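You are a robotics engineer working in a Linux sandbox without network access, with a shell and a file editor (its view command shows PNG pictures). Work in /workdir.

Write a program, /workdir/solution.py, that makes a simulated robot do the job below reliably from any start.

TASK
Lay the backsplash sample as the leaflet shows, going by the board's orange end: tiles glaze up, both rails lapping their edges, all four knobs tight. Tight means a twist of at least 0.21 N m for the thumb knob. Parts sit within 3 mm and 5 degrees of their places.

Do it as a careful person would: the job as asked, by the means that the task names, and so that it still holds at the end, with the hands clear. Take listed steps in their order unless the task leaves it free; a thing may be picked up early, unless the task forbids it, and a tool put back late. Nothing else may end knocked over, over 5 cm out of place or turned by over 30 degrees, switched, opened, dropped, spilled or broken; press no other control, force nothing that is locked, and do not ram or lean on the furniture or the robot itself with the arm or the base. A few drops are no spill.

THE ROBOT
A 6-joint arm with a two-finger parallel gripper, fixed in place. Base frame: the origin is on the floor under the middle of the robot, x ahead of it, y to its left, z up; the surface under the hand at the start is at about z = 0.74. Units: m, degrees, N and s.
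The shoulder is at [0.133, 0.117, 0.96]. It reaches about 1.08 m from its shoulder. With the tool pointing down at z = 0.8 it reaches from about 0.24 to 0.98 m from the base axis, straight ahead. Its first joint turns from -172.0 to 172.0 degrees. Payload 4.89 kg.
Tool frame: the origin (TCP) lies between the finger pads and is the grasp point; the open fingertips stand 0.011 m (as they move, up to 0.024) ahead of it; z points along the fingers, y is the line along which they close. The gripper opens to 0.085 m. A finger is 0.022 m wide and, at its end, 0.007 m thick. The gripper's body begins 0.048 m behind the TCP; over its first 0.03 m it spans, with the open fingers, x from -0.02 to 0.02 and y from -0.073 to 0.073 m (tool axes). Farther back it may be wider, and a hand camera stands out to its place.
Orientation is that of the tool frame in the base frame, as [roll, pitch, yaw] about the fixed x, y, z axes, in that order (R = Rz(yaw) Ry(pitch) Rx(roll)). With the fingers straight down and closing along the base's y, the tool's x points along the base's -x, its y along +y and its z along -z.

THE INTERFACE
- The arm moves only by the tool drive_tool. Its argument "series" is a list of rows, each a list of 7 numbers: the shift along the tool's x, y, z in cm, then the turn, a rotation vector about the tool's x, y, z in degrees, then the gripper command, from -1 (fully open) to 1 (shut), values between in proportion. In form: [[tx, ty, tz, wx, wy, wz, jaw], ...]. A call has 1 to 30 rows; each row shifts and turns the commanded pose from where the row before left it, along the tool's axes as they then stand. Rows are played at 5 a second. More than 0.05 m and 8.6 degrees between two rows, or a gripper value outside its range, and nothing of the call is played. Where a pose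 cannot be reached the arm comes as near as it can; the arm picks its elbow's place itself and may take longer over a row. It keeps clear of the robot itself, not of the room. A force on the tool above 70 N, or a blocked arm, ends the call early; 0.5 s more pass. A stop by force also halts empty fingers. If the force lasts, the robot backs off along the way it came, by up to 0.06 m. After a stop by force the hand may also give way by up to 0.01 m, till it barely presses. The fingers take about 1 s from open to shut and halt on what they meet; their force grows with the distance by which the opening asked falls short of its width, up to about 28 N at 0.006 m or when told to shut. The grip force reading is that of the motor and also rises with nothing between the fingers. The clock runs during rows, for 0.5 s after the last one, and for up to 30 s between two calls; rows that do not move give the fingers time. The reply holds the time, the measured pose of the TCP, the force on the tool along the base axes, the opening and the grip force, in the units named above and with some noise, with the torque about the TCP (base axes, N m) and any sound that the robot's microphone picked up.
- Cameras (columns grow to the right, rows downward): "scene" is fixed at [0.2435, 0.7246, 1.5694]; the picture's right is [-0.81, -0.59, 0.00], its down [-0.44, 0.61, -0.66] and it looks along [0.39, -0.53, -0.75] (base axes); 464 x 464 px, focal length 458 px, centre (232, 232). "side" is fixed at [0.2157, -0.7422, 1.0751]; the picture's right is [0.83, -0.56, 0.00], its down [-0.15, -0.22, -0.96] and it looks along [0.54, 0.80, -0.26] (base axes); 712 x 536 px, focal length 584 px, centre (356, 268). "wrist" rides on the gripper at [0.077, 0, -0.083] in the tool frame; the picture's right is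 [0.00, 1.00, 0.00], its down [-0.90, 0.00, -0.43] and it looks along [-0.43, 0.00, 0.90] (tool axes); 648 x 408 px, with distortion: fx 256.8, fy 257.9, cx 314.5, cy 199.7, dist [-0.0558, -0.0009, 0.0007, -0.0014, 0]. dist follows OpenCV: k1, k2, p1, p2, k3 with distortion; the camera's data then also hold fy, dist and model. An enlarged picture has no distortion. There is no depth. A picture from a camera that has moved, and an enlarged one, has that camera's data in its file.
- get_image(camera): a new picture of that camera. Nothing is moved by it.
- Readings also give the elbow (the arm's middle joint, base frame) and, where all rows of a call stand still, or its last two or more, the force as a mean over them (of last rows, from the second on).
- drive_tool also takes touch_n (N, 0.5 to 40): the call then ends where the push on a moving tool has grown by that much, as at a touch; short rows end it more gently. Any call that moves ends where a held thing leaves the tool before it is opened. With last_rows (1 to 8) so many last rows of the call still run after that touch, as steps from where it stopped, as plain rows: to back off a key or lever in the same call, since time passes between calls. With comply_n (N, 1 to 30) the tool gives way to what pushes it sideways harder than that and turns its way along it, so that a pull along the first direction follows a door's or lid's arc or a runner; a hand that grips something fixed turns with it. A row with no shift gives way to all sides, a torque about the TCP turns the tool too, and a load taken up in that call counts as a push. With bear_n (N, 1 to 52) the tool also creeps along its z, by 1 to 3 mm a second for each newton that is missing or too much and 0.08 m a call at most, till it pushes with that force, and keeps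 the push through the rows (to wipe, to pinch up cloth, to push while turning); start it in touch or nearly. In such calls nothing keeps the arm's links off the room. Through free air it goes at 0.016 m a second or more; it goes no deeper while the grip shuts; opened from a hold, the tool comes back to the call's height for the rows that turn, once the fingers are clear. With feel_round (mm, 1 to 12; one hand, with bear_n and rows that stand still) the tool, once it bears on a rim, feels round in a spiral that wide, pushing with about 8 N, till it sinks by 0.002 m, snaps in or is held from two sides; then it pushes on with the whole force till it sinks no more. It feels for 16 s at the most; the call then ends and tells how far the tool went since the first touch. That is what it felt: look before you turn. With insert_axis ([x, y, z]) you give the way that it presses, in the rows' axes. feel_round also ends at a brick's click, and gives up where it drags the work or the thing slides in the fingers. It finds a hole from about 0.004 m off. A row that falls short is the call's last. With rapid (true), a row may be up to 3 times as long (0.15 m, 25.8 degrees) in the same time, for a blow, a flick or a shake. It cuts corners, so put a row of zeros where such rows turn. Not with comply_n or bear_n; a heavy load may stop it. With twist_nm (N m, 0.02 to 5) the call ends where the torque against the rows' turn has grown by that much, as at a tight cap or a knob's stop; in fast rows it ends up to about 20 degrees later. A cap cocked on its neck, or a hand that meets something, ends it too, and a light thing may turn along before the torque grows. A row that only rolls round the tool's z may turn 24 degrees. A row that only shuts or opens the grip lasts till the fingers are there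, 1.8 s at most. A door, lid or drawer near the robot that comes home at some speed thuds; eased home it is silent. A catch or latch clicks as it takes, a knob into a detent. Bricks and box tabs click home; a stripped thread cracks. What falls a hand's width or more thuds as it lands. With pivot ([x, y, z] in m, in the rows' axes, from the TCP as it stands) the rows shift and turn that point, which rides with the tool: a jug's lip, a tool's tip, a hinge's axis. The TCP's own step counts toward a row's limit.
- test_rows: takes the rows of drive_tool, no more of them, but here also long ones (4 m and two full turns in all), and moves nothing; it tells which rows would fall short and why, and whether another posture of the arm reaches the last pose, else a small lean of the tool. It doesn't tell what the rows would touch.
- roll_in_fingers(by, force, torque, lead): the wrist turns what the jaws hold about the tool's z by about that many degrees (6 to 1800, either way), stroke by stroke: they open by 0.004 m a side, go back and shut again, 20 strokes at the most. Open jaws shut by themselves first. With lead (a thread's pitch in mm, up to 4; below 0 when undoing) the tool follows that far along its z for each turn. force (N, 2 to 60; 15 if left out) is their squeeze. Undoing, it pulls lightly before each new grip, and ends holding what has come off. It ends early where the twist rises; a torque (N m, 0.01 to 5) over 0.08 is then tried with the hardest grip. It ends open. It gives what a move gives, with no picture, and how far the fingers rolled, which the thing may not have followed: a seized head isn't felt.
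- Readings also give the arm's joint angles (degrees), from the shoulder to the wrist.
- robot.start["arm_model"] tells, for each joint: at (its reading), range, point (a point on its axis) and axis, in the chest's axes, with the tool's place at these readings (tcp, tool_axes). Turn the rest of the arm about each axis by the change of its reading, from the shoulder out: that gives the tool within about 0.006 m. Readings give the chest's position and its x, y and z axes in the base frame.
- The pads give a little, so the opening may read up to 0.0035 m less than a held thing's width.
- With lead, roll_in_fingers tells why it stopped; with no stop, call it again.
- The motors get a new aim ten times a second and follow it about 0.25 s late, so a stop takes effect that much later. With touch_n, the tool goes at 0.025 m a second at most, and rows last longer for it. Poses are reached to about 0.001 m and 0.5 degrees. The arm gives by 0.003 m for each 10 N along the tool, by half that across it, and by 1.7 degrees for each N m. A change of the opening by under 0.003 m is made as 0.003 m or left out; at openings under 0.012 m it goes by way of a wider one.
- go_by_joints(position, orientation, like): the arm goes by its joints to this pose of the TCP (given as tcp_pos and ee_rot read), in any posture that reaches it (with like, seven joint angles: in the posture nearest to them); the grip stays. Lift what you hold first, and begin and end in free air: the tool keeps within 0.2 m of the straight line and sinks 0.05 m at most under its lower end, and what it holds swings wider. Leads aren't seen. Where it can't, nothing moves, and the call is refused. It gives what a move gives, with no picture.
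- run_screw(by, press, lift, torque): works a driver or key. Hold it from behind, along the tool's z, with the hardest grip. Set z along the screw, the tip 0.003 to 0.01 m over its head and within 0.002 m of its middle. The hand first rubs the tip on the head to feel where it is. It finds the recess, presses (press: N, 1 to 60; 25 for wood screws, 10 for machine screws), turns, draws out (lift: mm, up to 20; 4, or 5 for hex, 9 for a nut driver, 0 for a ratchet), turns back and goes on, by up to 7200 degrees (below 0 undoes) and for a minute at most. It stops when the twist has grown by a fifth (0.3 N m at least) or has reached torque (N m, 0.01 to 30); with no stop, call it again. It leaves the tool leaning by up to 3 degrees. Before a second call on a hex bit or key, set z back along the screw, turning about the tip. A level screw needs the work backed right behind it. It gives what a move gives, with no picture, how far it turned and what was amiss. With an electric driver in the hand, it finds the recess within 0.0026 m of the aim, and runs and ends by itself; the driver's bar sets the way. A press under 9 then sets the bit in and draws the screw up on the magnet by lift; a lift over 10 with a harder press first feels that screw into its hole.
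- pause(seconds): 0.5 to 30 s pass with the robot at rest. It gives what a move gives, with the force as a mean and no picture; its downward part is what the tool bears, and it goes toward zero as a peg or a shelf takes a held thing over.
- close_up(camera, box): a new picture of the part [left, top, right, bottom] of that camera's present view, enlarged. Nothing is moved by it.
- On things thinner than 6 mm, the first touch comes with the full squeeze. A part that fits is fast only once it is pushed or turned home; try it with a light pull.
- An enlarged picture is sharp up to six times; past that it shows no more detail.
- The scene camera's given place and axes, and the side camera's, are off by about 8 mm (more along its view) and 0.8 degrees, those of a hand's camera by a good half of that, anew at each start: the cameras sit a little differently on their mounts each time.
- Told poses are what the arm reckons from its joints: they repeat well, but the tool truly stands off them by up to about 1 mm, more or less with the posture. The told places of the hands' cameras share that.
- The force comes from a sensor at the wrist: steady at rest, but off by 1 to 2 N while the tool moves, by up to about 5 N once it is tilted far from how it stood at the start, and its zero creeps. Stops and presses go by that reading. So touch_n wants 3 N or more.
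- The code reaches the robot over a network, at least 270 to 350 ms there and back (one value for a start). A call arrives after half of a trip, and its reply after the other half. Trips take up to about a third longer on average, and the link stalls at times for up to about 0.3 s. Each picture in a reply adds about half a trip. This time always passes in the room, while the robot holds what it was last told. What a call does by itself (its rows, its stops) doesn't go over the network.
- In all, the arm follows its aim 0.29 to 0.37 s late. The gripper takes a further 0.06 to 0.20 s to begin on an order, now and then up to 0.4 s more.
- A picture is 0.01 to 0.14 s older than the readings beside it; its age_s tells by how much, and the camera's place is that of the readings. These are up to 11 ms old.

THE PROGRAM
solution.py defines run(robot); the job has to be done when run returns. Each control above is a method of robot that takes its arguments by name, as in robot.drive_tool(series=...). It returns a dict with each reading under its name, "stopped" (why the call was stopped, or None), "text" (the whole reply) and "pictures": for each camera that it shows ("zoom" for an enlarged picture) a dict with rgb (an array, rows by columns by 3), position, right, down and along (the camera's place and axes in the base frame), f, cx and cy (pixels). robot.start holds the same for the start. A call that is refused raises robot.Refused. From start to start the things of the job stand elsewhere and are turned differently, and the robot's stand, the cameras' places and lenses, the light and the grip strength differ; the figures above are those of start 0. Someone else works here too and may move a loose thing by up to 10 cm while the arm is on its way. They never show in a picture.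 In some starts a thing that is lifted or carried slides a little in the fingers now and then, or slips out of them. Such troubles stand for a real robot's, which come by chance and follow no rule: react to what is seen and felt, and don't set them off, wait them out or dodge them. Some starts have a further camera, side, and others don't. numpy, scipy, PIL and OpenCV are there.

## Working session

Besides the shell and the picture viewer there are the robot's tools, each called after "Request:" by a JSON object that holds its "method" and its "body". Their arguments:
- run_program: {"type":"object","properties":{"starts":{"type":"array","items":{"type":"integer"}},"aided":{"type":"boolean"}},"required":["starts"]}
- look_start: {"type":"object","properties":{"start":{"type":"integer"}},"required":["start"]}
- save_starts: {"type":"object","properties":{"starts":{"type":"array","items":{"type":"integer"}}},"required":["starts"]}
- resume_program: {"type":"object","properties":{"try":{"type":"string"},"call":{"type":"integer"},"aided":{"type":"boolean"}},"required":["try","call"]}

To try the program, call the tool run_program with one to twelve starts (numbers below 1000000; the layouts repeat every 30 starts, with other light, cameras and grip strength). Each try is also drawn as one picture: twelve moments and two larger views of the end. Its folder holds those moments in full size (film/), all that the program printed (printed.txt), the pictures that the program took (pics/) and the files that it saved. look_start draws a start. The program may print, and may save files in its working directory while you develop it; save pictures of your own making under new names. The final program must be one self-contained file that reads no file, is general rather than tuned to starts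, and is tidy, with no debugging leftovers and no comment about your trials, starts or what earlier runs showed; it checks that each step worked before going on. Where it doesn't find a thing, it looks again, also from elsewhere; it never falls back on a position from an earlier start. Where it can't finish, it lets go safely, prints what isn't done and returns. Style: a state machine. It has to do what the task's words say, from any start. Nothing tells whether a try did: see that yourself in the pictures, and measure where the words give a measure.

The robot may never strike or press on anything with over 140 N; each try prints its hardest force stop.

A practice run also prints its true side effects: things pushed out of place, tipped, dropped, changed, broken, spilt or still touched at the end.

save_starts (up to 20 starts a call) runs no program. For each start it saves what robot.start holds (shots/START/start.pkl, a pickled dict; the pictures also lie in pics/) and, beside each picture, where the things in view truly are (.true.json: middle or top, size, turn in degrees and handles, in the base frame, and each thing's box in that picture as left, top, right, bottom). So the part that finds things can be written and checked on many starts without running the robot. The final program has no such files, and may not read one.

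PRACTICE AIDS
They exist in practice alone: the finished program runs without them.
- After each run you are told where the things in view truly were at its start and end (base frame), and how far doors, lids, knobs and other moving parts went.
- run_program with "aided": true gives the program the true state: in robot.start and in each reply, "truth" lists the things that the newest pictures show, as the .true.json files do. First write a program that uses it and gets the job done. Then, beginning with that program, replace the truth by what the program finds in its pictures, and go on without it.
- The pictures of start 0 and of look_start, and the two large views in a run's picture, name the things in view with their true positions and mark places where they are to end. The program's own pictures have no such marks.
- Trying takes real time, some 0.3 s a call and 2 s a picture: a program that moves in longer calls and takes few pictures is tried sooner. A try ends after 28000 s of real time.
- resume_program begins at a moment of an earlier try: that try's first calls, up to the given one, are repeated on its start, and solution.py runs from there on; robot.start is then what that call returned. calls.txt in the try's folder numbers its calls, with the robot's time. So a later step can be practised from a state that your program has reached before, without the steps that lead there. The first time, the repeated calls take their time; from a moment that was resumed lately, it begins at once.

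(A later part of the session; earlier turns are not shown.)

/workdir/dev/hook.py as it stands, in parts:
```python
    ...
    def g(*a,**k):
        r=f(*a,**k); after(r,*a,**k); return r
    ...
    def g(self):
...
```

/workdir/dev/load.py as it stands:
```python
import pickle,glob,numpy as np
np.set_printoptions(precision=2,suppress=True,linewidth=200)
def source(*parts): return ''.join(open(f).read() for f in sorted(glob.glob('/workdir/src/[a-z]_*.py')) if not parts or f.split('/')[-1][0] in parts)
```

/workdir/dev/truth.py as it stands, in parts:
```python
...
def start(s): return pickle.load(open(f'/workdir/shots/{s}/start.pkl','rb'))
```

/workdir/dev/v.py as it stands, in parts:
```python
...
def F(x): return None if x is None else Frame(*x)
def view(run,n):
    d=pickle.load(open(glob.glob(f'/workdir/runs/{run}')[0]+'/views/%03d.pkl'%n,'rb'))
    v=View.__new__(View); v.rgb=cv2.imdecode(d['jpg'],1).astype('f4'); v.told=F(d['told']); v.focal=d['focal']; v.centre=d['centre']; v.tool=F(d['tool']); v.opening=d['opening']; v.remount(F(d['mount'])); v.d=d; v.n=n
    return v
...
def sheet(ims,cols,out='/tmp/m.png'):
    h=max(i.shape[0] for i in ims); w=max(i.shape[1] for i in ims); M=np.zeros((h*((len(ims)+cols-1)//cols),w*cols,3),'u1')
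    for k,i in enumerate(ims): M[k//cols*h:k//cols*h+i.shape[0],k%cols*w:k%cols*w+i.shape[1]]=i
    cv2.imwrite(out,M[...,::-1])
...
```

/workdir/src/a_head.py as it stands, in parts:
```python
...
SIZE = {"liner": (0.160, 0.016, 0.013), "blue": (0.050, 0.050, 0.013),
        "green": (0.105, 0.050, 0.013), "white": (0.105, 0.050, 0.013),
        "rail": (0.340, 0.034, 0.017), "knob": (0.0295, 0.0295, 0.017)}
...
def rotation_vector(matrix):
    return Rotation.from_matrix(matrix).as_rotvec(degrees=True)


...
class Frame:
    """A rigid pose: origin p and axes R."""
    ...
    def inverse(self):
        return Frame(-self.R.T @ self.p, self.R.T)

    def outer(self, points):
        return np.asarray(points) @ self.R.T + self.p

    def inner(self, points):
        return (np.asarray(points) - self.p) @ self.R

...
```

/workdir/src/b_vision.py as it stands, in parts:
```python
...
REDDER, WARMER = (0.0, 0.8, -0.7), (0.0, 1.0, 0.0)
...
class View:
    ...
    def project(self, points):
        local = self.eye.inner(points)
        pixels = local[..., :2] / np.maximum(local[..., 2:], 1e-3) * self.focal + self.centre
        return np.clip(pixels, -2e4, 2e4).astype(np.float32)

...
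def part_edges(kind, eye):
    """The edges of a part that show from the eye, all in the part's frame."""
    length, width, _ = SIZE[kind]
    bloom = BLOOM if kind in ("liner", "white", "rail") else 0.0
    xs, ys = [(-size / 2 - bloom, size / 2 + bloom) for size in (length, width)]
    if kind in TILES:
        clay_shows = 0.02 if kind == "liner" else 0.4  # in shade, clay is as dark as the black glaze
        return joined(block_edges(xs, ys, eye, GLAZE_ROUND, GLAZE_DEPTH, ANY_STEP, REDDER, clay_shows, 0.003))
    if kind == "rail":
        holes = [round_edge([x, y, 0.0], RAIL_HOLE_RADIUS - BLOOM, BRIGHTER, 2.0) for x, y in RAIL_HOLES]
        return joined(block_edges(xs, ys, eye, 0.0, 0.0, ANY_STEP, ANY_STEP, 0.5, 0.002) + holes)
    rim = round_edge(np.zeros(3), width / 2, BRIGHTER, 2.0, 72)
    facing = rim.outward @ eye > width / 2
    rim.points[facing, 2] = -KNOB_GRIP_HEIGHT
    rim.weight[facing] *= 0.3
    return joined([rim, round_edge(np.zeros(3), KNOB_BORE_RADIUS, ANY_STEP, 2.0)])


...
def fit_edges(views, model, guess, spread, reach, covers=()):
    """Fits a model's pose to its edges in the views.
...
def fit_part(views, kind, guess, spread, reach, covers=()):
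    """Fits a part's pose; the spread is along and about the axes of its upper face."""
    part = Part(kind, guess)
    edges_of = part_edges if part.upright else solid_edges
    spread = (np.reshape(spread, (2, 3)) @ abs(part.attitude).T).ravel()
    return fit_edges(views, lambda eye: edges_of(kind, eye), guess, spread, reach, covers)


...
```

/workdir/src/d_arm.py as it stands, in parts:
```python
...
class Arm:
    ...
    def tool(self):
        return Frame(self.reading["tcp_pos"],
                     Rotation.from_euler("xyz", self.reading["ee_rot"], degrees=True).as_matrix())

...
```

```bash
cd /workdir && cat > dev/t21.py <<'E'
# load fits on saved align views, against the frame at the pick
import sys; sys.path.insert(0,'/workdir/dev')
from v import *
import v as V
from multiprocessing import Pool
cases=[]
for d in sorted(sum((glob.glob('/workdir/runs/'+g) for g in sys.argv[1].split(',')),[])):
    st=None; first=None; k=0
    for l in open(d+'/log.txt'):
        m=re.match(r'\s*(\S+) (\w+) (\d+) (\w+) call',l)
        if m: st=m[2]; slot=int(m[3]); kind=m[4]; seen=set()
        if ' picked ' in l: first=None; k=0
        m=re.search(r'(\S+)\s+fit (\w+) v \[(\d+)\] sup (\S+)',l)
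        if m and st=='align' and m[2]==kind and int(m[3]) not in seen and k<5:
            seen.add(int(m[3])); k+=1
            first=first or int(m[3]); cases.append((d.split('/')[-1],kind,int(m[3]),first,slot))
def old(v,kind,L):
    return fit_part([v],kind,v.tool@L,(0.004,0.0015,1e-5,1e-3,1e-3,1e-3 if kind=='knob' else 1.),.003)
exec(open('/tmp/newfit.py').read())
def one(c):
    run,kind,n,first,slot=c; v=view(run,n); L=F(view(run,first).d['load'][1]); out=[]
    for f,dx in ((old,0),(new,0),(new,.003),(new,-.003)):
        r=f(v,kind,Frame(L.p+[dx,0,0],L.R)); out+=[((v.tool.inverse()@r.frame).p-L.p)[0]*1000,r.support]
    return c,out
with Pool() as P: R=P.map(one,cases,8)
pickle.dump(R,open('/tmp/R21.pkl','wb'))
for kind in SIZE:
    A=np.array([o for c,o in R if c[1]==kind])
    if len(A): print(kind,len(A),*['| >1mm %d >1.6mm %d sup<.7 %d sd %.2f mean %.2f'%((abs(A[:,i])>1).sum(),(abs(A[:,i])>1.6).sum(),(A[:,i+1]<.7).sum(),1.48*np.median(abs(A[:,i]-np.median(A[:,i]))),np.median(A[:,i])) for i in (0,2,4,6)])
if len(sys.argv)>2:
  for c,o in R:
    if abs(o[2])>1.2 or o[3]<.7: print(*c,np.round(o,2))
E
cat > /tmp/newfit.py <<'E'
def new(v,kind,L):
    sp=(0.004,0.0015,1e-5,1e-3,1e-3,1e-3 if kind=='knob' else 1.)
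    fits=[fit_part([v],kind,v.tool@Frame(L.p+[dx,0,0],L.R),sp,.0012) for dx in np.arange(-.006,.0061,.0015)]
    return max(fits,key=lambda f:f.support-15*abs((v.tool.inner(f.frame.p)-L.p)[0]))
E
OMP_NUM_THREADS=1 python dev/t21.py '013*,015*,017*,019*' 1
```

```text
liner 51 | >1mm 12 >1.6mm 3 sup<.7 2 sd 0.75 mean 0.11 | >1mm 14 >1.6mm 6 sup<.7 0 sd 0.85 mean 0.03 | >1mm 34 >1.6mm 27 sup<.7 0 sd 1.36 mean 1.61 | >1mm 38 >1.6mm 29 sup<.7 0 sd 1.25 mean -1.66
blue 94 | >1mm 14 >1.6mm 2 sup<.7 0 sd 0.38 mean 0.48 | >1mm 14 >1.6mm 2 sup<.7 0 sd 0.40 mean 0.47 | >1mm 15 >1.6mm 2 sup<.7 0 sd 0.37 mean 0.49 | >1mm 14 >1.6mm 3 sup<.7 0 sd 0.40 mean 0.47
green 295 | >1mm 52 >1.6mm 28 sup<.7 10 sd 0.62 mean 0.11 | >1mm 52 >1.6mm 26 sup<.7 2 sd 0.61 mean 0.11 | >1mm 52 >1.6mm 25 sup<.7 3 sd 0.61 mean 0.15 | >1mm 71 >1.6mm 50 sup<.7 2 sd 0.75 mean 0.03
white 185 | >1mm 21 >1.6mm 3 sup<.7 4 sd 0.58 mean -0.24 | >1mm 21 >1.6mm 4 sup<.7 1 sd 0.58 mean -0.23 | >1mm 21 >1.6mm 4 sup<.7 1 sd 0.59 mean -0.23 | >1mm 25 >1.6mm 5 sup<.7 1 sd 0.63 mean -0.27
rail 83 | >1mm 6 >1.6mm 2 sup<.7 2 sd 0.52 mean -0.11 | >1mm 7 >1.6mm 3 sup<.7 3 sd 0.55 mean -0.10 | >1mm 7 >1.6mm 3 sup<.7 3 sd 0.55 mean -0.10 | >1mm 7 >1.6mm 3 sup<.7 3 sd 0.54 mean -0.12
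knob 128 | >1mm 0 >1.6mm 0 sup<.7 0 sd 0.30 mean -0.01 | >1mm 0 >1.6mm 0 sup<.7 0 sd 0.30 mean 0.00 | >1mm 0 >1.6mm 0 sup<.7 0 sd 0.30 mean 0.01 | >1mm 0 >1.6mm 0 sup<.7 0 sd 0.31 mean -0.01
013_start61 liner 16 15 0 [ 0.64  0.94 -1.59  0.98  3.1   0.94 -1.59  0.98]
013_start61 blue 33 33 2 [1.32 1.   1.32 1.   1.33 1.   1.32 1.  ]
013_start61 blue 34 33 2 [1.48 1.   1.47 1.   1.48 1.   1.47 1.  ]
013_start61 green 38 38 3 [-1.74  0.72 -1.73  0.72 -1.73  0.72 -1.74  0.72]
013_start61 green 39 38 3 [-1.45  0.85 -1.42  0.76 -1.42  0.76 -1.43  0.76]
013_start61 rail 107 107 11 [0.72 0.64 0.73 0.65 0.73 0.65 0.73 0.65]
013_start69 liner 15 15 0 [ 0.48  0.79  2.08  0.89  2.08  0.89 -1.66  0.88]
013_start69 green 89 89 5 [ 1.41  0.78 -2.72  0.81  1.4   0.78 -2.73  0.81]
013_start69 white 110 110 9 [-1.92  0.68 -1.92  0.68 -1.92  0.68 -1.94  0.68]
013_start72 green 71 71 4 [ 0.94  0.82 -2.58  0.95 -2.58  0.95 -2.6   0.95]
015_start100 liner 52 52 0 [-1.33  0.84 -1.33  0.92  1.43  0.9  -2.36  0.92]
015_start100 liner 53 52 0 [-1.19  0.9   1.28  0.92  1.29  0.92 -3.36  0.93]
015_start100 green 105 105 4 [-0.88  0.67 -2.41  0.82 -2.41  0.82 -2.41  0.82]
015_start100 white 200 200 9 [-0.29  0.68 -2.25  0.99 -2.25  0.99 -2.26  0.99]
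015_start92 green 126 126 4 [-1.53  0.74 -1.54  0.74 -1.54  0.74 -3.43  0.74]
015_start92 green 128 126 4 [ 0.88  0.68  0.8   0.69  0.82  0.69 -2.01  0.69]
015_start92 green 130 126 4 [ 0.29  0.62 -2.69  0.74 -2.69  0.74 -2.72  0.74]
015_start92 green 143 143 4 [-2.44  0.95 -2.44  0.95 -2.44  0.95 -2.46  0.95]
017_start107 liner 33 32 0 [ 1.14  0.65 -2.43  0.96  3.73  0.97 -2.43  0.96]
017_start107 green 124 124 4 [1.21 0.99 1.22 0.98 1.22 0.98 1.22 0.98]
017_start107 green 125 124 4 [1.36 0.96 1.36 0.96 1.37 0.96 1.36 0.96]
017_start110 liner 33 33 0 [ 0.18  0.6  -1.75  0.92 -1.75  0.92 -1.75  0.92]
017_start113 green 130 126 6 [ 0.06  0.88 -2.29  0.97 -2.29  0.97 -2.3   0.97]
017_start113 green 156 154 6 [ 0.28  0.81 -3.01  0.95 -3.01  0.95 -3.01  0.95]
019_start120 green 31 31 3 [-2.42  0.97 -2.43  0.97 -2.43  0.97 -2.43  0.97]
019_start120 green 38 38 4 [ 0.6   0.6  -3.09  0.74 -3.09  0.74 -3.09  0.74]
019_start120 green 53 53 4 [-1.77  0.75 -1.77  0.75 -1.77  0.75 -1.8   0.75]
019_start121 liner 16 15 0 [1.67 1.   1.67 1.   1.68 1.   1.67 1.  ]
019_start121 blue 35 35 1 [ 1.74  1.    1.74  1.    1.8   1.   -4.89  0.96]
019_start121 blue 36 35 1 [1.66 1.   1.66 1.   1.71 1.   1.66 1.  ]
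019_start121 white 74 73 7 [-3.75  0.84 -3.77  0.84 -3.77  0.84 -3.77  0.84]
019_start121 white 108 108 10 [-1.23  0.85 -1.22  0.85 -1.22  0.85 -1.24  0.85]
019_start121 white 109 108 10 [-1.31  0.85 -1.31  0.85 -1.31  0.85 -1.33  0.85]
019_start125 liner 25 25 0 [0.11 0.97 2.21 0.92 2.21 0.92 2.21 0.92]
019_start125 green 46 46 3 [-1.08  0.68 -1.08  0.67 -1.08  0.67 -4.87  0.72]
019_start125 green 112 111 6 [3.39 0.75 3.41 0.76 3.41 0.76 3.4  0.75]
019_start125 green 113 111 6 [-3.08  0.65  3.4   0.73  3.4   0.73 -3.1   0.64]
019_start125 green 128 128 6 [ 0.52  0.89 -3.07  0.97 -3.07  0.97 -3.07  0.97]
019_start126 green 49 49 4 [-2.57  0.66 -4.44  0.88 -0.59  0.64 -4.44  0.88]
019_start126 green 65 64 4 [1.38 0.94 1.4  0.94 1.42 0.94 1.4  0.94]
019_start126 green 66 64 4 [1.67 0.96 1.67 0.96 1.67 0.96 1.67 0.96]
019_start126 green 68 64 4 [1.4  0.96 1.4  0.96 1.43 0.96 1.4  0.96]
019_start126 green 143 143 4 [-2.44  0.79 -2.45  0.79 -2.45  0.79 -2.46  0.79]
019_start126 green 164 164 4 [-1.26  0.8  -1.26  0.8  -1.26  0.8  -3.    0.79]
019_start126 green 166 164 4 [-1.95  0.77 -3.3   0.8  -3.3   0.8  -3.3   0.8 ]
019_start126 green 187 187 4 [-1.74  0.78 -1.75  0.78 -1.75  0.78 -3.71  0.8 ]
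019_start126 green 210 210 4 [-2.13  0.8  -4.37  0.88 -2.07  0.7  -4.37  0.88]
019_start126 green 212 210 4 [-1.25  0.93 -1.26  0.93 -1.26  0.93 -1.26  0.93]
019_start126 green 245 245 4 [-3.07  0.77 -3.08  0.78 -3.08  0.78 -3.08  0.78]
019_start126 green 291 290 5 [1.24 0.96 1.23 0.96 1.25 0.96 1.23 0.96]
019_start126 rail 380 380 11 [1.69 1.   1.69 1.   1.7  1.   1.69 1.  ]
019_start126 rail 381 380 11 [1.22 1.   1.22 1.   1.23 1.   1.22 1.  ]
019_start131 green 53 53 4 [-0.63  0.71 -2.65  0.83 -2.65  0.83 -2.66  0.83]
019_start132 green 41 41 4 [-2.92  0.88 -2.93  0.89 -2.93  0.89 -2.94  0.89]
019_start132 white 134 134 10 [-2.16  0.85 -2.16  0.85 -2.16  0.85 -2.17  0.85]
019_start132 white 137 134 10 [-1.36  0.85 -1.36  0.85 -1.36  0.85 -1.38  0.85]
019_start139 green 60 60 3 [-1.39  0.82 -1.33  0.85 -1.33  0.85 -1.33  0.85]
019_start139 green 62 60 3 [-1.38  0.86 -1.45  0.85 -1.45  0.85 -1.48  0.85]
019_start139 green 72 72 5 [1.2 1.  1.2 1.  1.2 1.  1.2 1. ]
019_start142 liner 35 35 0 [1.56 0.94 1.56 0.94 1.56 0.94 1.56 0.94]
019_start142 liner 36 35 0 [2.05 1.   2.05 1.   2.05 1.   2.05 1.  ]
019_start142 white 111 110 8 [-1.39  0.83 -1.38  0.85 -1.38  0.85 -1.4   0.85]
019_start142 rail 141 141 12 [-1.28  1.   -1.28  1.   -1.28  1.   -1.29  1.  ]
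019_start146 green 32 31 3 [-0.31  0.68 -2.03  0.79 -2.03  0.79 -2.04  0.79]
019_start146 green 47 47 3 [-0.17  0.79 -2.45  0.84 -2.45  0.84 -2.45  0.84]
019_start146 green 68 68 6 [-0.56  0.74 -2.09  0.86 -2.09  0.86 -2.12  0.86]
019_start146 rail 153 153 12 [-0.14  0.74  3.73  0.49  3.73  0.49 -3.85  0.38]
019_start146 rail 154 153 12 [-2.68  0.22 -4.27  0.28  1.92  0.12 -4.27  0.28]
```

```bash
cd /workdir && cat > /tmp/z1.py <<'E'
import sys; sys.path.insert(0,'/workdir/dev')
from v import *
ims=[]
for a in sys.argv[1:]:
    run,n,first=a.split(':'); v=view(run,int(n)); kind,L=view(run,int(first)).d['load']; f=v.tool@F(L); l,w,h=SIZE[kind]
    s=np.sign(f.inner(v.eye.p)[0]); col=[]
    for e in (s,-s):
        c=v.project(f.outer([e*l/2,0,-.004])); sc=7; W,H=60,24
        M=np.float32([[sc,0,-sc*(c[0]-W/2)],[0,sc,-sc*(c[1]-H/2)]]); im=cv2.warpAffine(v.rgb.astype('u1'),M,(W*sc,H*sc),flags=cv2.INTER_CUBIC)
        for z,cl in ((0,(255,255,0)),(-.0025,(0,255,255)),(-.008,(255,0,255)),(-.013,(255,0,0))):
            for y in (-.004,.004):
                q=v.project(f.outer([e*(l/2-(.0025 if z==0 else 0)),y,z]))@M[:,:2].T+M[:,2]; cv2.circle(im,tuple(q.round().astype(int)),2,cl,-1)
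        col.append(im)
    im=np.vstack(col); cv2.putText(im,a[4:],(4,14),0,.5,(0,255,255),1); ims.append(np.pad(im,((0,6),(0,6),(0,0))))
sheet(ims,4)
E
python /tmp/z1.py 019_start126:49:49 019_start126:245:245 019_start126:65:64 019_start120:31:31 019_start125:128:128 017_start113:156:154 019_start132:41:41 015_start92:143:143 019_start121:74:73 019_start132:134:134 015_start100:200:200 019_start121:35:35 019_start142:36:35 019_start125:112:111 019_start126:356:356 019_start125:68:68
```

```text
(no output)
```

View /tmp/m.png

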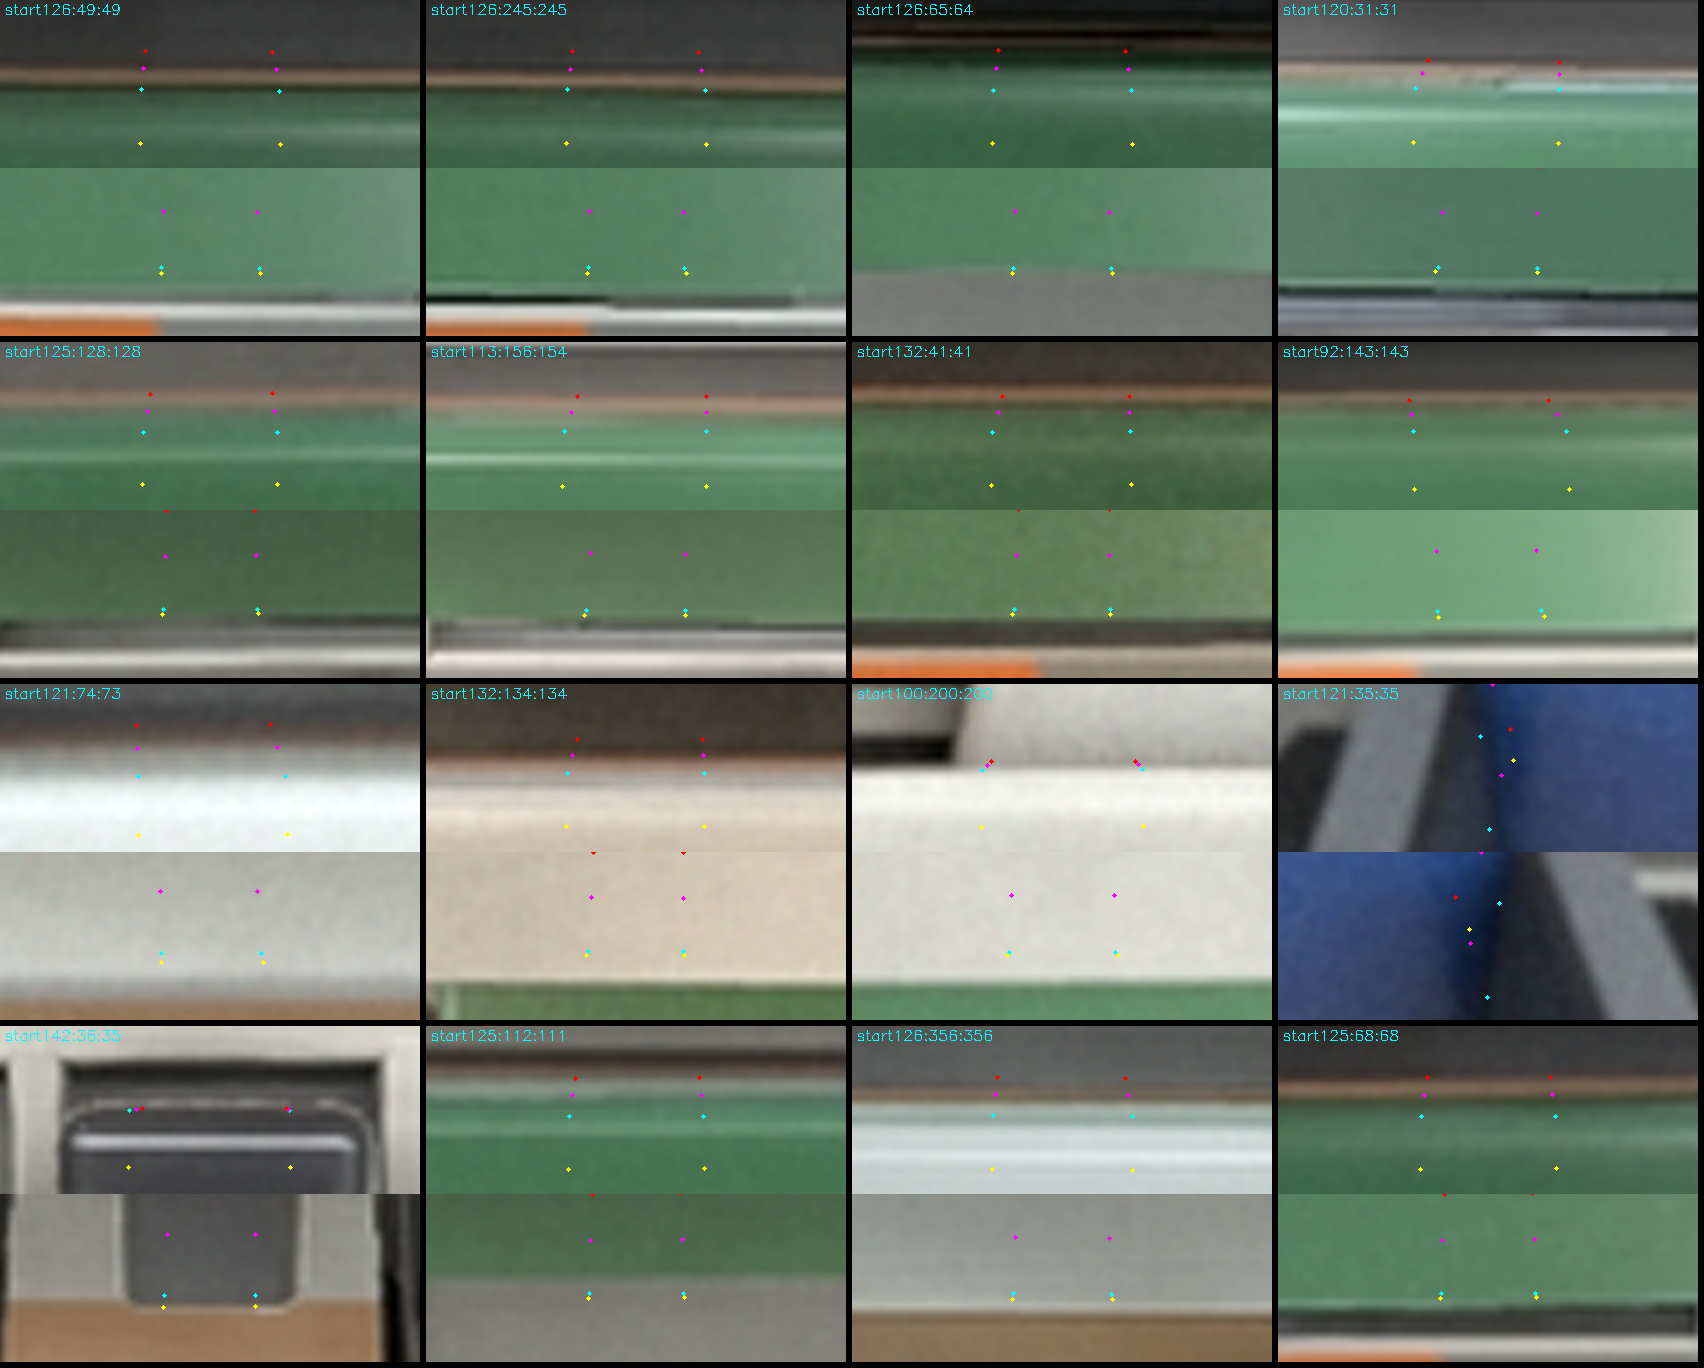

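```bash
cd /workdir && cat > /tmp/z2.py <<'E'
import sys; sys.path.insert(0,'/workdir/dev')
from v import *
for run,ns in (('019_start126',[44,45,49,64,65,66,67,68,69,70,143,245,356,380]),('019_start121',[15,16,35,36,73,74]),('019_start125',[46,111,112,113,128])):
    for n in ns:
        v=view(run,n); M=v.tool.inverse()@v.told; print(run,n,v.d['state'],(M.p*1000).round(2),rotation_vector(M.R).round(2))
E
python /tmp/z2.py; grep -n "close_up" runs/019_start126/calls.txt | head -3; python - <<'E'
import pickle
d=pickle.load(open(__import__('glob').glob('/workdir/shots/*/start.pkl')[0],'rb')); print(d.keys()); print({k:v for k,v in d['pictures']['wrist'].items() if k!='rgb'})
E
```

```text
019_start126 44 align [ 76.75  -0.41 -83.27] [-20.06 -19.98  88.34]
019_start126 45 align [ 76.66  -0.01 -83.47] [-20.06 -20.01  88.41]
019_start126 49 align [ 76.92  -0.23 -83.1 ] [-19.94 -19.94  88.37]
019_start126 64 align [ 76.94  -0.19 -83.27] [-19.94 -19.95  88.44]
019_start126 65 align [ 77.14   0.19 -83.27] [-19.96 -19.93  88.44]
019_start126 66 align [ 77.11   0.08 -82.8 ] [-19.92 -19.96  88.47]
019_start126 67 align [ 76.82   0.01 -83.3 ] [-19.94 -19.93  88.38]
019_start126 68 align [ 77.22  -0.05 -83.3 ] [-19.94 -19.93  88.48]
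019_start126 69 align [ 76.92  -0.09 -83.3 ] [-19.96 -19.96  88.36]
019_start126 70 align [ 77.12  -0.28 -83.1 ] [-19.96 -19.94  88.37]
019_start126 143 align [ 76.78  -0.06 -83.2 ] [-19.94 -19.91  88.4 ]
019_start126 245 align [ 76.51  -0.26 -83.6 ] [-19.93 -19.9   88.39]
019_start126 356 align [ 76.48  -0.15 -83.2 ] [-19.91 -20.    88.38]
019_start126 380 align [ 77.43  -0.16 -82.84] [-19.89 -19.86  88.38]
019_start121 15 align [ 77.16  -0.06 -82.94] [-20.   -19.97  88.39]
019_start121 16 align [ 77.14   0.14 -82.93] [-20.01 -19.99  88.37]
019_start121 35 align [ 77.22   0.06 -83.2 ] [-20.05 -19.98  88.38]
019_start121 36 align [ 77.11   0.15 -83.2 ] [-20.03 -19.96  88.37]
019_start121 73 align [ 76.95   0.06 -83.03] [-19.94 -19.96  88.35]
019_start121 74 align [ 77.11  -0.27 -83.3 ] [-20.03 -19.99  88.36]
019_start125 46 align [ 77.16  -0.21 -83.41] [-19.97 -19.95  88.28]
019_start125 111 align [ 76.43  -0.32 -83.14] [-19.99 -19.97  88.38]
019_start125 112 align [ 76.92  -0.08 -83.07] [-20.05 -19.98  88.36]
019_start125 113 align [ 76.94   0.02 -83.1 ] [-20.03 -20.01  88.34]
019_start125 128 align [ 76.9   -0.02 -83.13] [-20.   -19.97  88.34]
3:3 5.2 s close_up
5:5 8.9 s close_up
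7:7 12.9 s close_up
dict_keys(['stopped', 'text', 'time_s', 'tcp_pos', 'ee_rot', 'contact_force', 'wrist_torque', 'width', 'finger_force', 'joint angles', 'elbow', 'chest position', 'chest axes', 'pictures', 'arm_model'])
{'position': array([0.4411, 0.215 , 1.075 ]), 'right': array([0.001 , 1.    , 0.0016]), 'down': array([ 0.9021, -0.0015,  0.4314]), 'along': array([ 0.4314,  0.001 , -0.9021]), 'f': 256.8, 'cx': 314.5, 'cy': 199.7, 'fy': 257.9, 'dist': array([-0.0558, -0.0009,  0.0007, -0.0014,  0.    ]), 'model': 'radial', 'age_s': 0.022}
```

```bash
cd /workdir && sed -n '/^def block_edges/,/^def part_edges/p' src/b_vision.py; cat > /tmp/s1.py <<'E'
import glob,re,collections,sys
C=collections.Counter()
for d in sorted(sum((glob.glob('/workdir/runs/'+g) for g in sys.argv[1].split(',')),[])):
    L=open(d+'/log.txt').read().split('\n'); S=[(m[2],m[4]) for m in (re.match(r'\s*(\S+) (\w+) (\d+) (\w+) call',l) for l in L) if m]
    for a,b,c in zip(S,S[1:],S[2:]):
        if a[0]=='lower' and b[0]=='check': C[a[1],'reseat' if c[0]=='check' else 'ok' if c[0]=='choose' else c[0]]+=1
        if a[0]=='align' and b[0]=='align': C[a[1],'realign']+=1
print(sorted(C.items()))
E
python /tmp/s1.py '019*'; python /tmp/s1.py '013*,015*,017*'
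```

```text
def block_edges(xs, ys, eye, rounding, depth, far_step, near_step, near_weight, inset):
    """Outline of a block: the top's rounded edge where a side is hidden, else a line on the side."""
    edges = []
    corners = np.array([(xs[0], ys[0], 0), (xs[1], ys[0], 0), (xs[1], ys[1], 0), (xs[0], ys[1], 0)])
    for start, end in zip(corners, np.roll(corners, -1, axis=0)):
        along = unit(end - start)
        outward = np.cross(along, UP)
        beyond = (eye - start) @ outward
        if beyond > 0.1 * eye[2]:
            shift, step, weight = -depth * UP - 0.25 * rounding * outward, near_step, near_weight
        else:
            grazing = unit(eye[2] * outward - beyond * UP)
            shift, step, weight = rounding * (grazing - outward - UP), far_step, 1.0
        edges.append(straight_edge(start + inset * along + shift, end - inset * along + shift,
                                   outward, step, weight))
    return edges


def part_edges(kind, eye):
[(('blue', 'ok'), 20), (('green', 'ok'), 39), (('green', 'realign'), 98), (('green', 'reseat'), 1), (('liner', 'ok'), 10), (('rail', 'ok'), 18), (('white', 'ok'), 40), (('white', 'realign'), 12)]
[(('blue', 'ok'), 27), (('green', 'ok'), 51), (('green', 'realign'), 22), (('liner', 'ok'), 14), (('rail', 'ok'), 21), (('white', 'ok'), 46)]
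```

```bash
cd /workdir && cat > /tmp/newfit.py <<'E'
import os
POW=float(os.environ.get('POW',4)); COL=int(os.environ.get('COL',0)); MS=int(os.environ.get('MS',0))
def load_edges(kind,eye):
    e=part_edges(kind,eye); d=np.linalg.norm(e.points-eye,axis=1)
    step=e.step
    if COL and kind in ('green','blue'): step=np.where((abs(e.outward[:,0:1])>.5)&(kind=='green')|(kind=='blue'),REDDER,step)
    return e._replace(weight=e.weight*(d.min()/d)**POW,step=step)
def new(v,kind,L):
    sp=(0.004,0.0015,1e-5,1e-3,1e-3,1e-3 if kind=='knob' else 1.)
    if kind in ('knob','rail'): return fit_part([v],kind,v.tool@L,sp,.003)
    m=lambda eye:load_edges(kind,eye)
    if not MS: return fit_edges([v],m,v.tool@L,sp,.003)
    a=fit_edges([v],m,v.tool@L,sp,.0012)
    if a.support>.85: return a
    return max(a,fit_edges([v],m,v.tool@L,sp,.003),key=lambda f:f.support)
E
cat >> dev/t21.py <<'E'
import collections
G=collections.defaultdict(list)
for c,o in R: G[c[0],c[1],c[3]].append(o)
for kind in SIZE:
    D=np.array([np.subtract(g[1],g[0]) for k,g in G.items() if k[1]==kind and len(g)>1])
    print(kind,len(D),'pair diff >1.2mm old',(abs(D[:,0])>1.2).sum(),'new',(abs(D[:,2])>1.2).sum(),end=' ; ')
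print()
E
for o in "4 0 0" "4 1 0" "0 1 0" "4 1 1" "2 1 1"; do set -- $o; echo POW $1 COL $2 MS $3; POW=$1 COL=$2 MS=$3 OMP_NUM_THREADS=1 python dev/t21.py '013*,015*,017*,019*' | grep -v "^rail\|^knob" | sed 's/|[^|]*|/|/' ; done
```

```text
POW 4 COL 0 MS 0
liner 51 | >1mm 12 >1.6mm 4 sup<.7 0 sd 0.76 mean 0.16 | >1mm 19 >1.6mm 12 sup<.7 0 sd 1.34 mean 0.59 | >1mm 14 >1.6mm 6 sup<.7 0 sd 0.83 mean -0.08
blue 94 | >1mm 14 >1.6mm 2 sup<.7 0 sd 0.37 mean 0.51 | >1mm 17 >1.6mm 2 sup<.7 0 sd 0.37 mean 0.54 | >1mm 40 >1.6mm 40 sup<.7 23 sd 0.80 mean -0.04
green 295 | >1mm 24 >1.6mm 3 sup<.7 5 sd 0.52 mean 0.42 | >1mm 49 >1.6mm 24 sup<.7 5 sd 0.53 mean 0.51 | >1mm 114 >1.6mm 111 sup<.7 7 sd 1.21 mean -0.21
white 185 | >1mm 6 >1.6mm 1 sup<.7 1 sd 0.40 mean 0.20 | >1mm 18 >1.6mm 10 sup<.7 0 sd 0.43 mean 0.26 | >1mm 16 >1.6mm 13 sup<.7 13 sd 0.44 mean 0.16
liner 25 pair diff >1.2mm old 0 new 0 ; blue 47 pair diff >1.2mm old 0 new 0 ; green 108 pair diff >1.2mm old 20 new 0 ; white 87 pair diff >1.2mm old 3 new 0 ; rail 41 pair diff >1.2mm old 1 new 1 ; knob 64 pair diff >1.2mm old 0 new 0 ; 
POW 4 COL 1 MS 0
liner 51 | >1mm 12 >1.6mm 4 sup<.7 0 sd 0.76 mean 0.16 | >1mm 19 >1.6mm 12 sup<.7 0 sd 1.34 mean 0.59 | >1mm 14 >1.6mm 6 sup<.7 0 sd 0.83 mean -0.08
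blue 94 | >1mm 14 >1.6mm 2 sup<.7 0 sd 0.38 mean 0.55 | >1mm 20 >1.6mm 2 sup<.7 0 sd 0.36 mean 0.58 | >1mm 38 >1.6mm 38 sup<.7 38 sd 0.69 mean 0.08
green 295 | >1mm 24 >1.6mm 3 sup<.7 5 sd 0.55 mean 0.41 | >1mm 28 >1.6mm 4 sup<.7 6 sd 0.56 mean 0.42 | >1mm 110 >1.6mm 106 sup<.7 8 sd 1.02 mean -0.22
white 185 | >1mm 6 >1.6mm 1 sup<.7 1 sd 0.40 mean 0.20 | >1mm 18 >1.6mm 10 sup<.7 0 sd 0.43 mean 0.26 | >1mm 16 >1.6mm 13 sup<.7 13 sd 0.44 mean 0.16
liner 25 pair diff >1.2mm old 0 new 0 ; blue 47 pair diff >1.2mm old 0 new 0 ; green 108 pair diff >1.2mm old 20 new 0 ; white 87 pair diff >1.2mm old 3 new 0 ; rail 41 pair diff >1.2mm old 1 new 1 ; knob 64 pair diff >1.2mm old 0 new 0 ; 
POW 0 COL 1 MS 0
liner 51 | >1mm 12 >1.6mm 3 sup<.7 2 sd 0.75 mean 0.11 | >1mm 18 >1.6mm 10 sup<.7 3 sd 1.24 mean 0.58 | >1mm 14 >1.6mm 5 sup<.7 3 sd 1.06 mean -0.25
blue 94 | >1mm 20 >1.6mm 2 sup<.7 1 sd 0.38 mean 0.55 | >1mm 21 >1.6mm 2 sup<.7 1 sd 0.36 mean 0.56 | >1mm 16 >1.6mm 8 sup<.7 9 sd 0.41 mean 0.48
green 295 | >1mm 37 >1.6mm 11 sup<.7 6 sd 0.63 mean 0.10 | >1mm 35 >1.6mm 9 sup<.7 6 sd 0.61 mean 0.14 | >1mm 73 >1.6mm 54 sup<.7 17 sd 0.78 mean -0.10
white 185 | >1mm 21 >1.6mm 3 sup<.7 4 sd 0.58 mean -0.24 | >1mm 27 >1.6mm 12 sup<.7 13 sd 0.61 mean -0.16 | >1mm 37 >1.6mm 18 sup<.7 2 sd 0.67 mean -0.40
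liner 25 pair diff >1.2mm old 0 new 0 ; blue 47 pair diff >1.2mm old 0 new 0 ; green 108 pair diff >1.2mm old 20 new 8 ; white 87 pair diff >1.2mm old 3 new 3 ; rail 41 pair diff >1.2mm old 1 new 1 ; knob 64 pair diff >1.2mm old 0 new 0 ; 
POW 4 COL 1 MS 1
liner 51 | >1mm 9 >1.6mm 1 sup<.7 0 sd 0.73 mean 0.02 | >1mm 41 >1.6mm 37 sup<.7 0 sd 0.97 mean 2.21 | >1mm 38 >1.6mm 35 sup<.7 0 sd 0.84 mean -1.97
blue 94 | >1mm 15 >1.6mm 2 sup<.7 0 sd 0.38 mean 0.55 | >1mm 20 >1.6mm 2 sup<.7 0 sd 0.36 mean 0.58 | >1mm 37 >1.6mm 37 sup<.7 37 sd 0.68 mean 0.09
green 295 | >1mm 24 >1.6mm 3 sup<.7 5 sd 0.56 mean 0.41 | >1mm 28 >1.6mm 4 sup<.7 6 sd 0.55 mean 0.42 | >1mm 142 >1.6mm 138 sup<.7 8 sd 2.08 mean -0.62
white 185 | >1mm 6 >1.6mm 1 sup<.7 1 sd 0.40 mean 0.20 | >1mm 28 >1.6mm 20 sup<.7 0 sd 0.48 mean 0.30 | >1mm 19 >1.6mm 16 sup<.7 13 sd 0.45 mean 0.16
liner 25 pair diff >1.2mm old 0 new 2 ; blue 47 pair diff >1.2mm old 0 new 0 ; green 108 pair diff >1.2mm old 20 new 0 ; white 87 pair diff >1.2mm old 3 new 0 ; rail 41 pair diff >1.2mm old 1 new 1 ; knob 64 pair diff >1.2mm old 0 new 0 ; 
POW 2 COL 1 MS 1
liner 51 | >1mm 8 >1.6mm 0 sup<.7 0 sd 0.72 mean 0.01 | >1mm 38 >1.6mm 33 sup<.7 0 sd 1.04 mean 2.02 | >1mm 36 >1.6mm 33 sup<.7 0 sd 0.98 mean -1.94
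blue 94 | >1mm 17 >1.6mm 2 sup<.7 0 sd 0.37 mean 0.55 | >1mm 21 >1.6mm 2 sup<.7 1 sd 0.38 mean 0.58 | >1mm 34 >1.6mm 34 sup<.7 34 sd 0.57 mean 0.16
green 295 | >1mm 20 >1.6mm 3 sup<.7 13 sd 0.55 mean 0.35 | >1mm 24 >1.6mm 6 sup<.7 14 sd 0.55 mean 0.39 | >1mm 89 >1.6mm 78 sup<.7 17 sd 0.91 mean -0.07
white 185 | >1mm 6 >1.6mm 1 sup<.7 2 sd 0.41 mean 0.17 | >1mm 14 >1.6mm 11 sup<.7 2 sd 0.44 mean 0.23 | >1mm 20 >1.6mm 16 sup<.7 9 sd 0.48 mean 0.09
liner 25 pair diff >1.2mm old 0 new 1 ; blue 47 pair diff >1.2mm old 0 new 0 ; green 108 pair diff >1.2mm old 20 new 1 ; white 87 pair diff >1.2mm old 3 new 1 ; rail 41 pair diff >1.2mm old 1 new 1 ; knob 64 pair diff >1.2mm old 0 new 0 ; 
```

```bash
cd /workdir && cp src/b_vision.py /tmp/b_keep.py && for k in "0.0 0.008" "0.0 0.007" "-0.08 0.007"; do set -- $k; sed "s/-depth \* UP - 0.25 \* rounding \* outward/-depth * UP - $1 * rounding * outward/; s/block_edges(xs, ys, eye, GLAZE_ROUND, GLAZE_DEPTH,/block_edges(xs, ys, eye, GLAZE_ROUND, $2,/" /tmp/b_keep.py > src/b_vision.py; echo == $k; POW=4 COL=0 MS=0 OMP_NUM_THREADS=1 python dev/t21.py '013*,015*,017*,019*' | grep  "^blue\|^green\|^white" | cut -d'|' -f1-3;  OMP_NUM_THREADS=1 python dev/t18.py | python -c "
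import sys,collections,numpy as np
G=collections.defaultdict(list)
for l in sys.stdin: G[l.split()[0]].append(eval(l[l.index('['):])[:2])
print({k:(np.mean(v,0).round(2).tolist(),np.std(v,0)[0].round(2)) for k,v in G.items()})"; done; cp /tmp/b_keep.py src/b_vision.py
```

```text
== 0.0 0.008
blue 94 | >1mm 10 >1.6mm 1 sup<.7 1 sd 0.45 mean 0.33 | >1mm 3 >1.6mm 0 sup<.7 2 sd 0.35 mean 0.11 
green 295 | >1mm 46 >1.6mm 21 sup<.7 11 sd 0.58 mean -0.06 | >1mm 19 >1.6mm 0 sup<.7 2 sd 0.52 mean -0.11 
white 185 | >1mm 16 >1.6mm 5 sup<.7 3 sd 0.50 mean -0.40 | >1mm 6 >1.6mm 1 sup<.7 0 sd 0.41 mean -0.36 
{'blue': ([1.61, 1.41], np.float64(0.49)), 'green': ([1.17, 0.76], np.float64(0.34)), 'knob': ([0.7, 3.29], np.float64(0.43)), 'liner': ([0.17, 1.67], np.float64(0.14)), 'rail': ([-0.4, 0.63], np.float64(0.12)), 'white': ([0.65, 0.34], np.float64(0.18))}
== 0.0 0.007
blue 94 | >1mm 11 >1.6mm 2 sup<.7 0 sd 0.37 mean 0.43 | >1mm 10 >1.6mm 0 sup<.7 0 sd 0.36 mean 0.44 
green 295 | >1mm 45 >1.6mm 20 sup<.7 11 sd 0.61 mean -0.01 | >1mm 13 >1.6mm 0 sup<.7 2 sd 0.52 mean 0.08 
white 185 | >1mm 15 >1.6mm 4 sup<.7 3 sd 0.49 mean -0.32 | >1mm 1 >1.6mm 1 sup<.7 0 sd 0.43 mean -0.16 
{'blue': ([1.61, 1.26], np.float64(0.51)), 'green': ([1.18, 0.77], np.float64(0.34)), 'knob': ([0.7, 3.29], np.float64(0.43)), 'liner': ([0.17, 1.68], np.float64(0.14)), 'rail': ([-0.4, 0.63], np.float64(0.12)), 'white': ([0.63, 0.27], np.float64(0.19))}
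== -0.08 0.007
blue 94 | >1mm 8 >1.6mm 1 sup<.7 1 sd 0.37 mean 0.36 | >1mm 4 >1.6mm 0 sup<.7 0 sd 0.36 mean 0.30 
green 295 | >1mm 45 >1.6mm 21 sup<.7 9 sd 0.58 mean -0.06 | >1mm 22 >1.6mm 0 sup<.7 2 sd 0.51 mean -0.09 
white 185 | >1mm 16 >1.6mm 5 sup<.7 3 sd 0.50 mean -0.40 | >1mm 8 >1.6mm 1 sup<.7 0 sd 0.45 mean -0.34 
{'blue': ([1.61, 1.41], np.float64(0.49)), 'green': ([1.18, 0.82], np.float64(0.34)), 'knob': ([0.7, 3.29], np.float64(0.43)), 'liner': ([0.17, 1.67], np.float64(0.14)), 'rail': ([-0.4, 0.63], np.float64(0.12)), 'white': ([0.65, 0.36], np.float64(0.18))}
```

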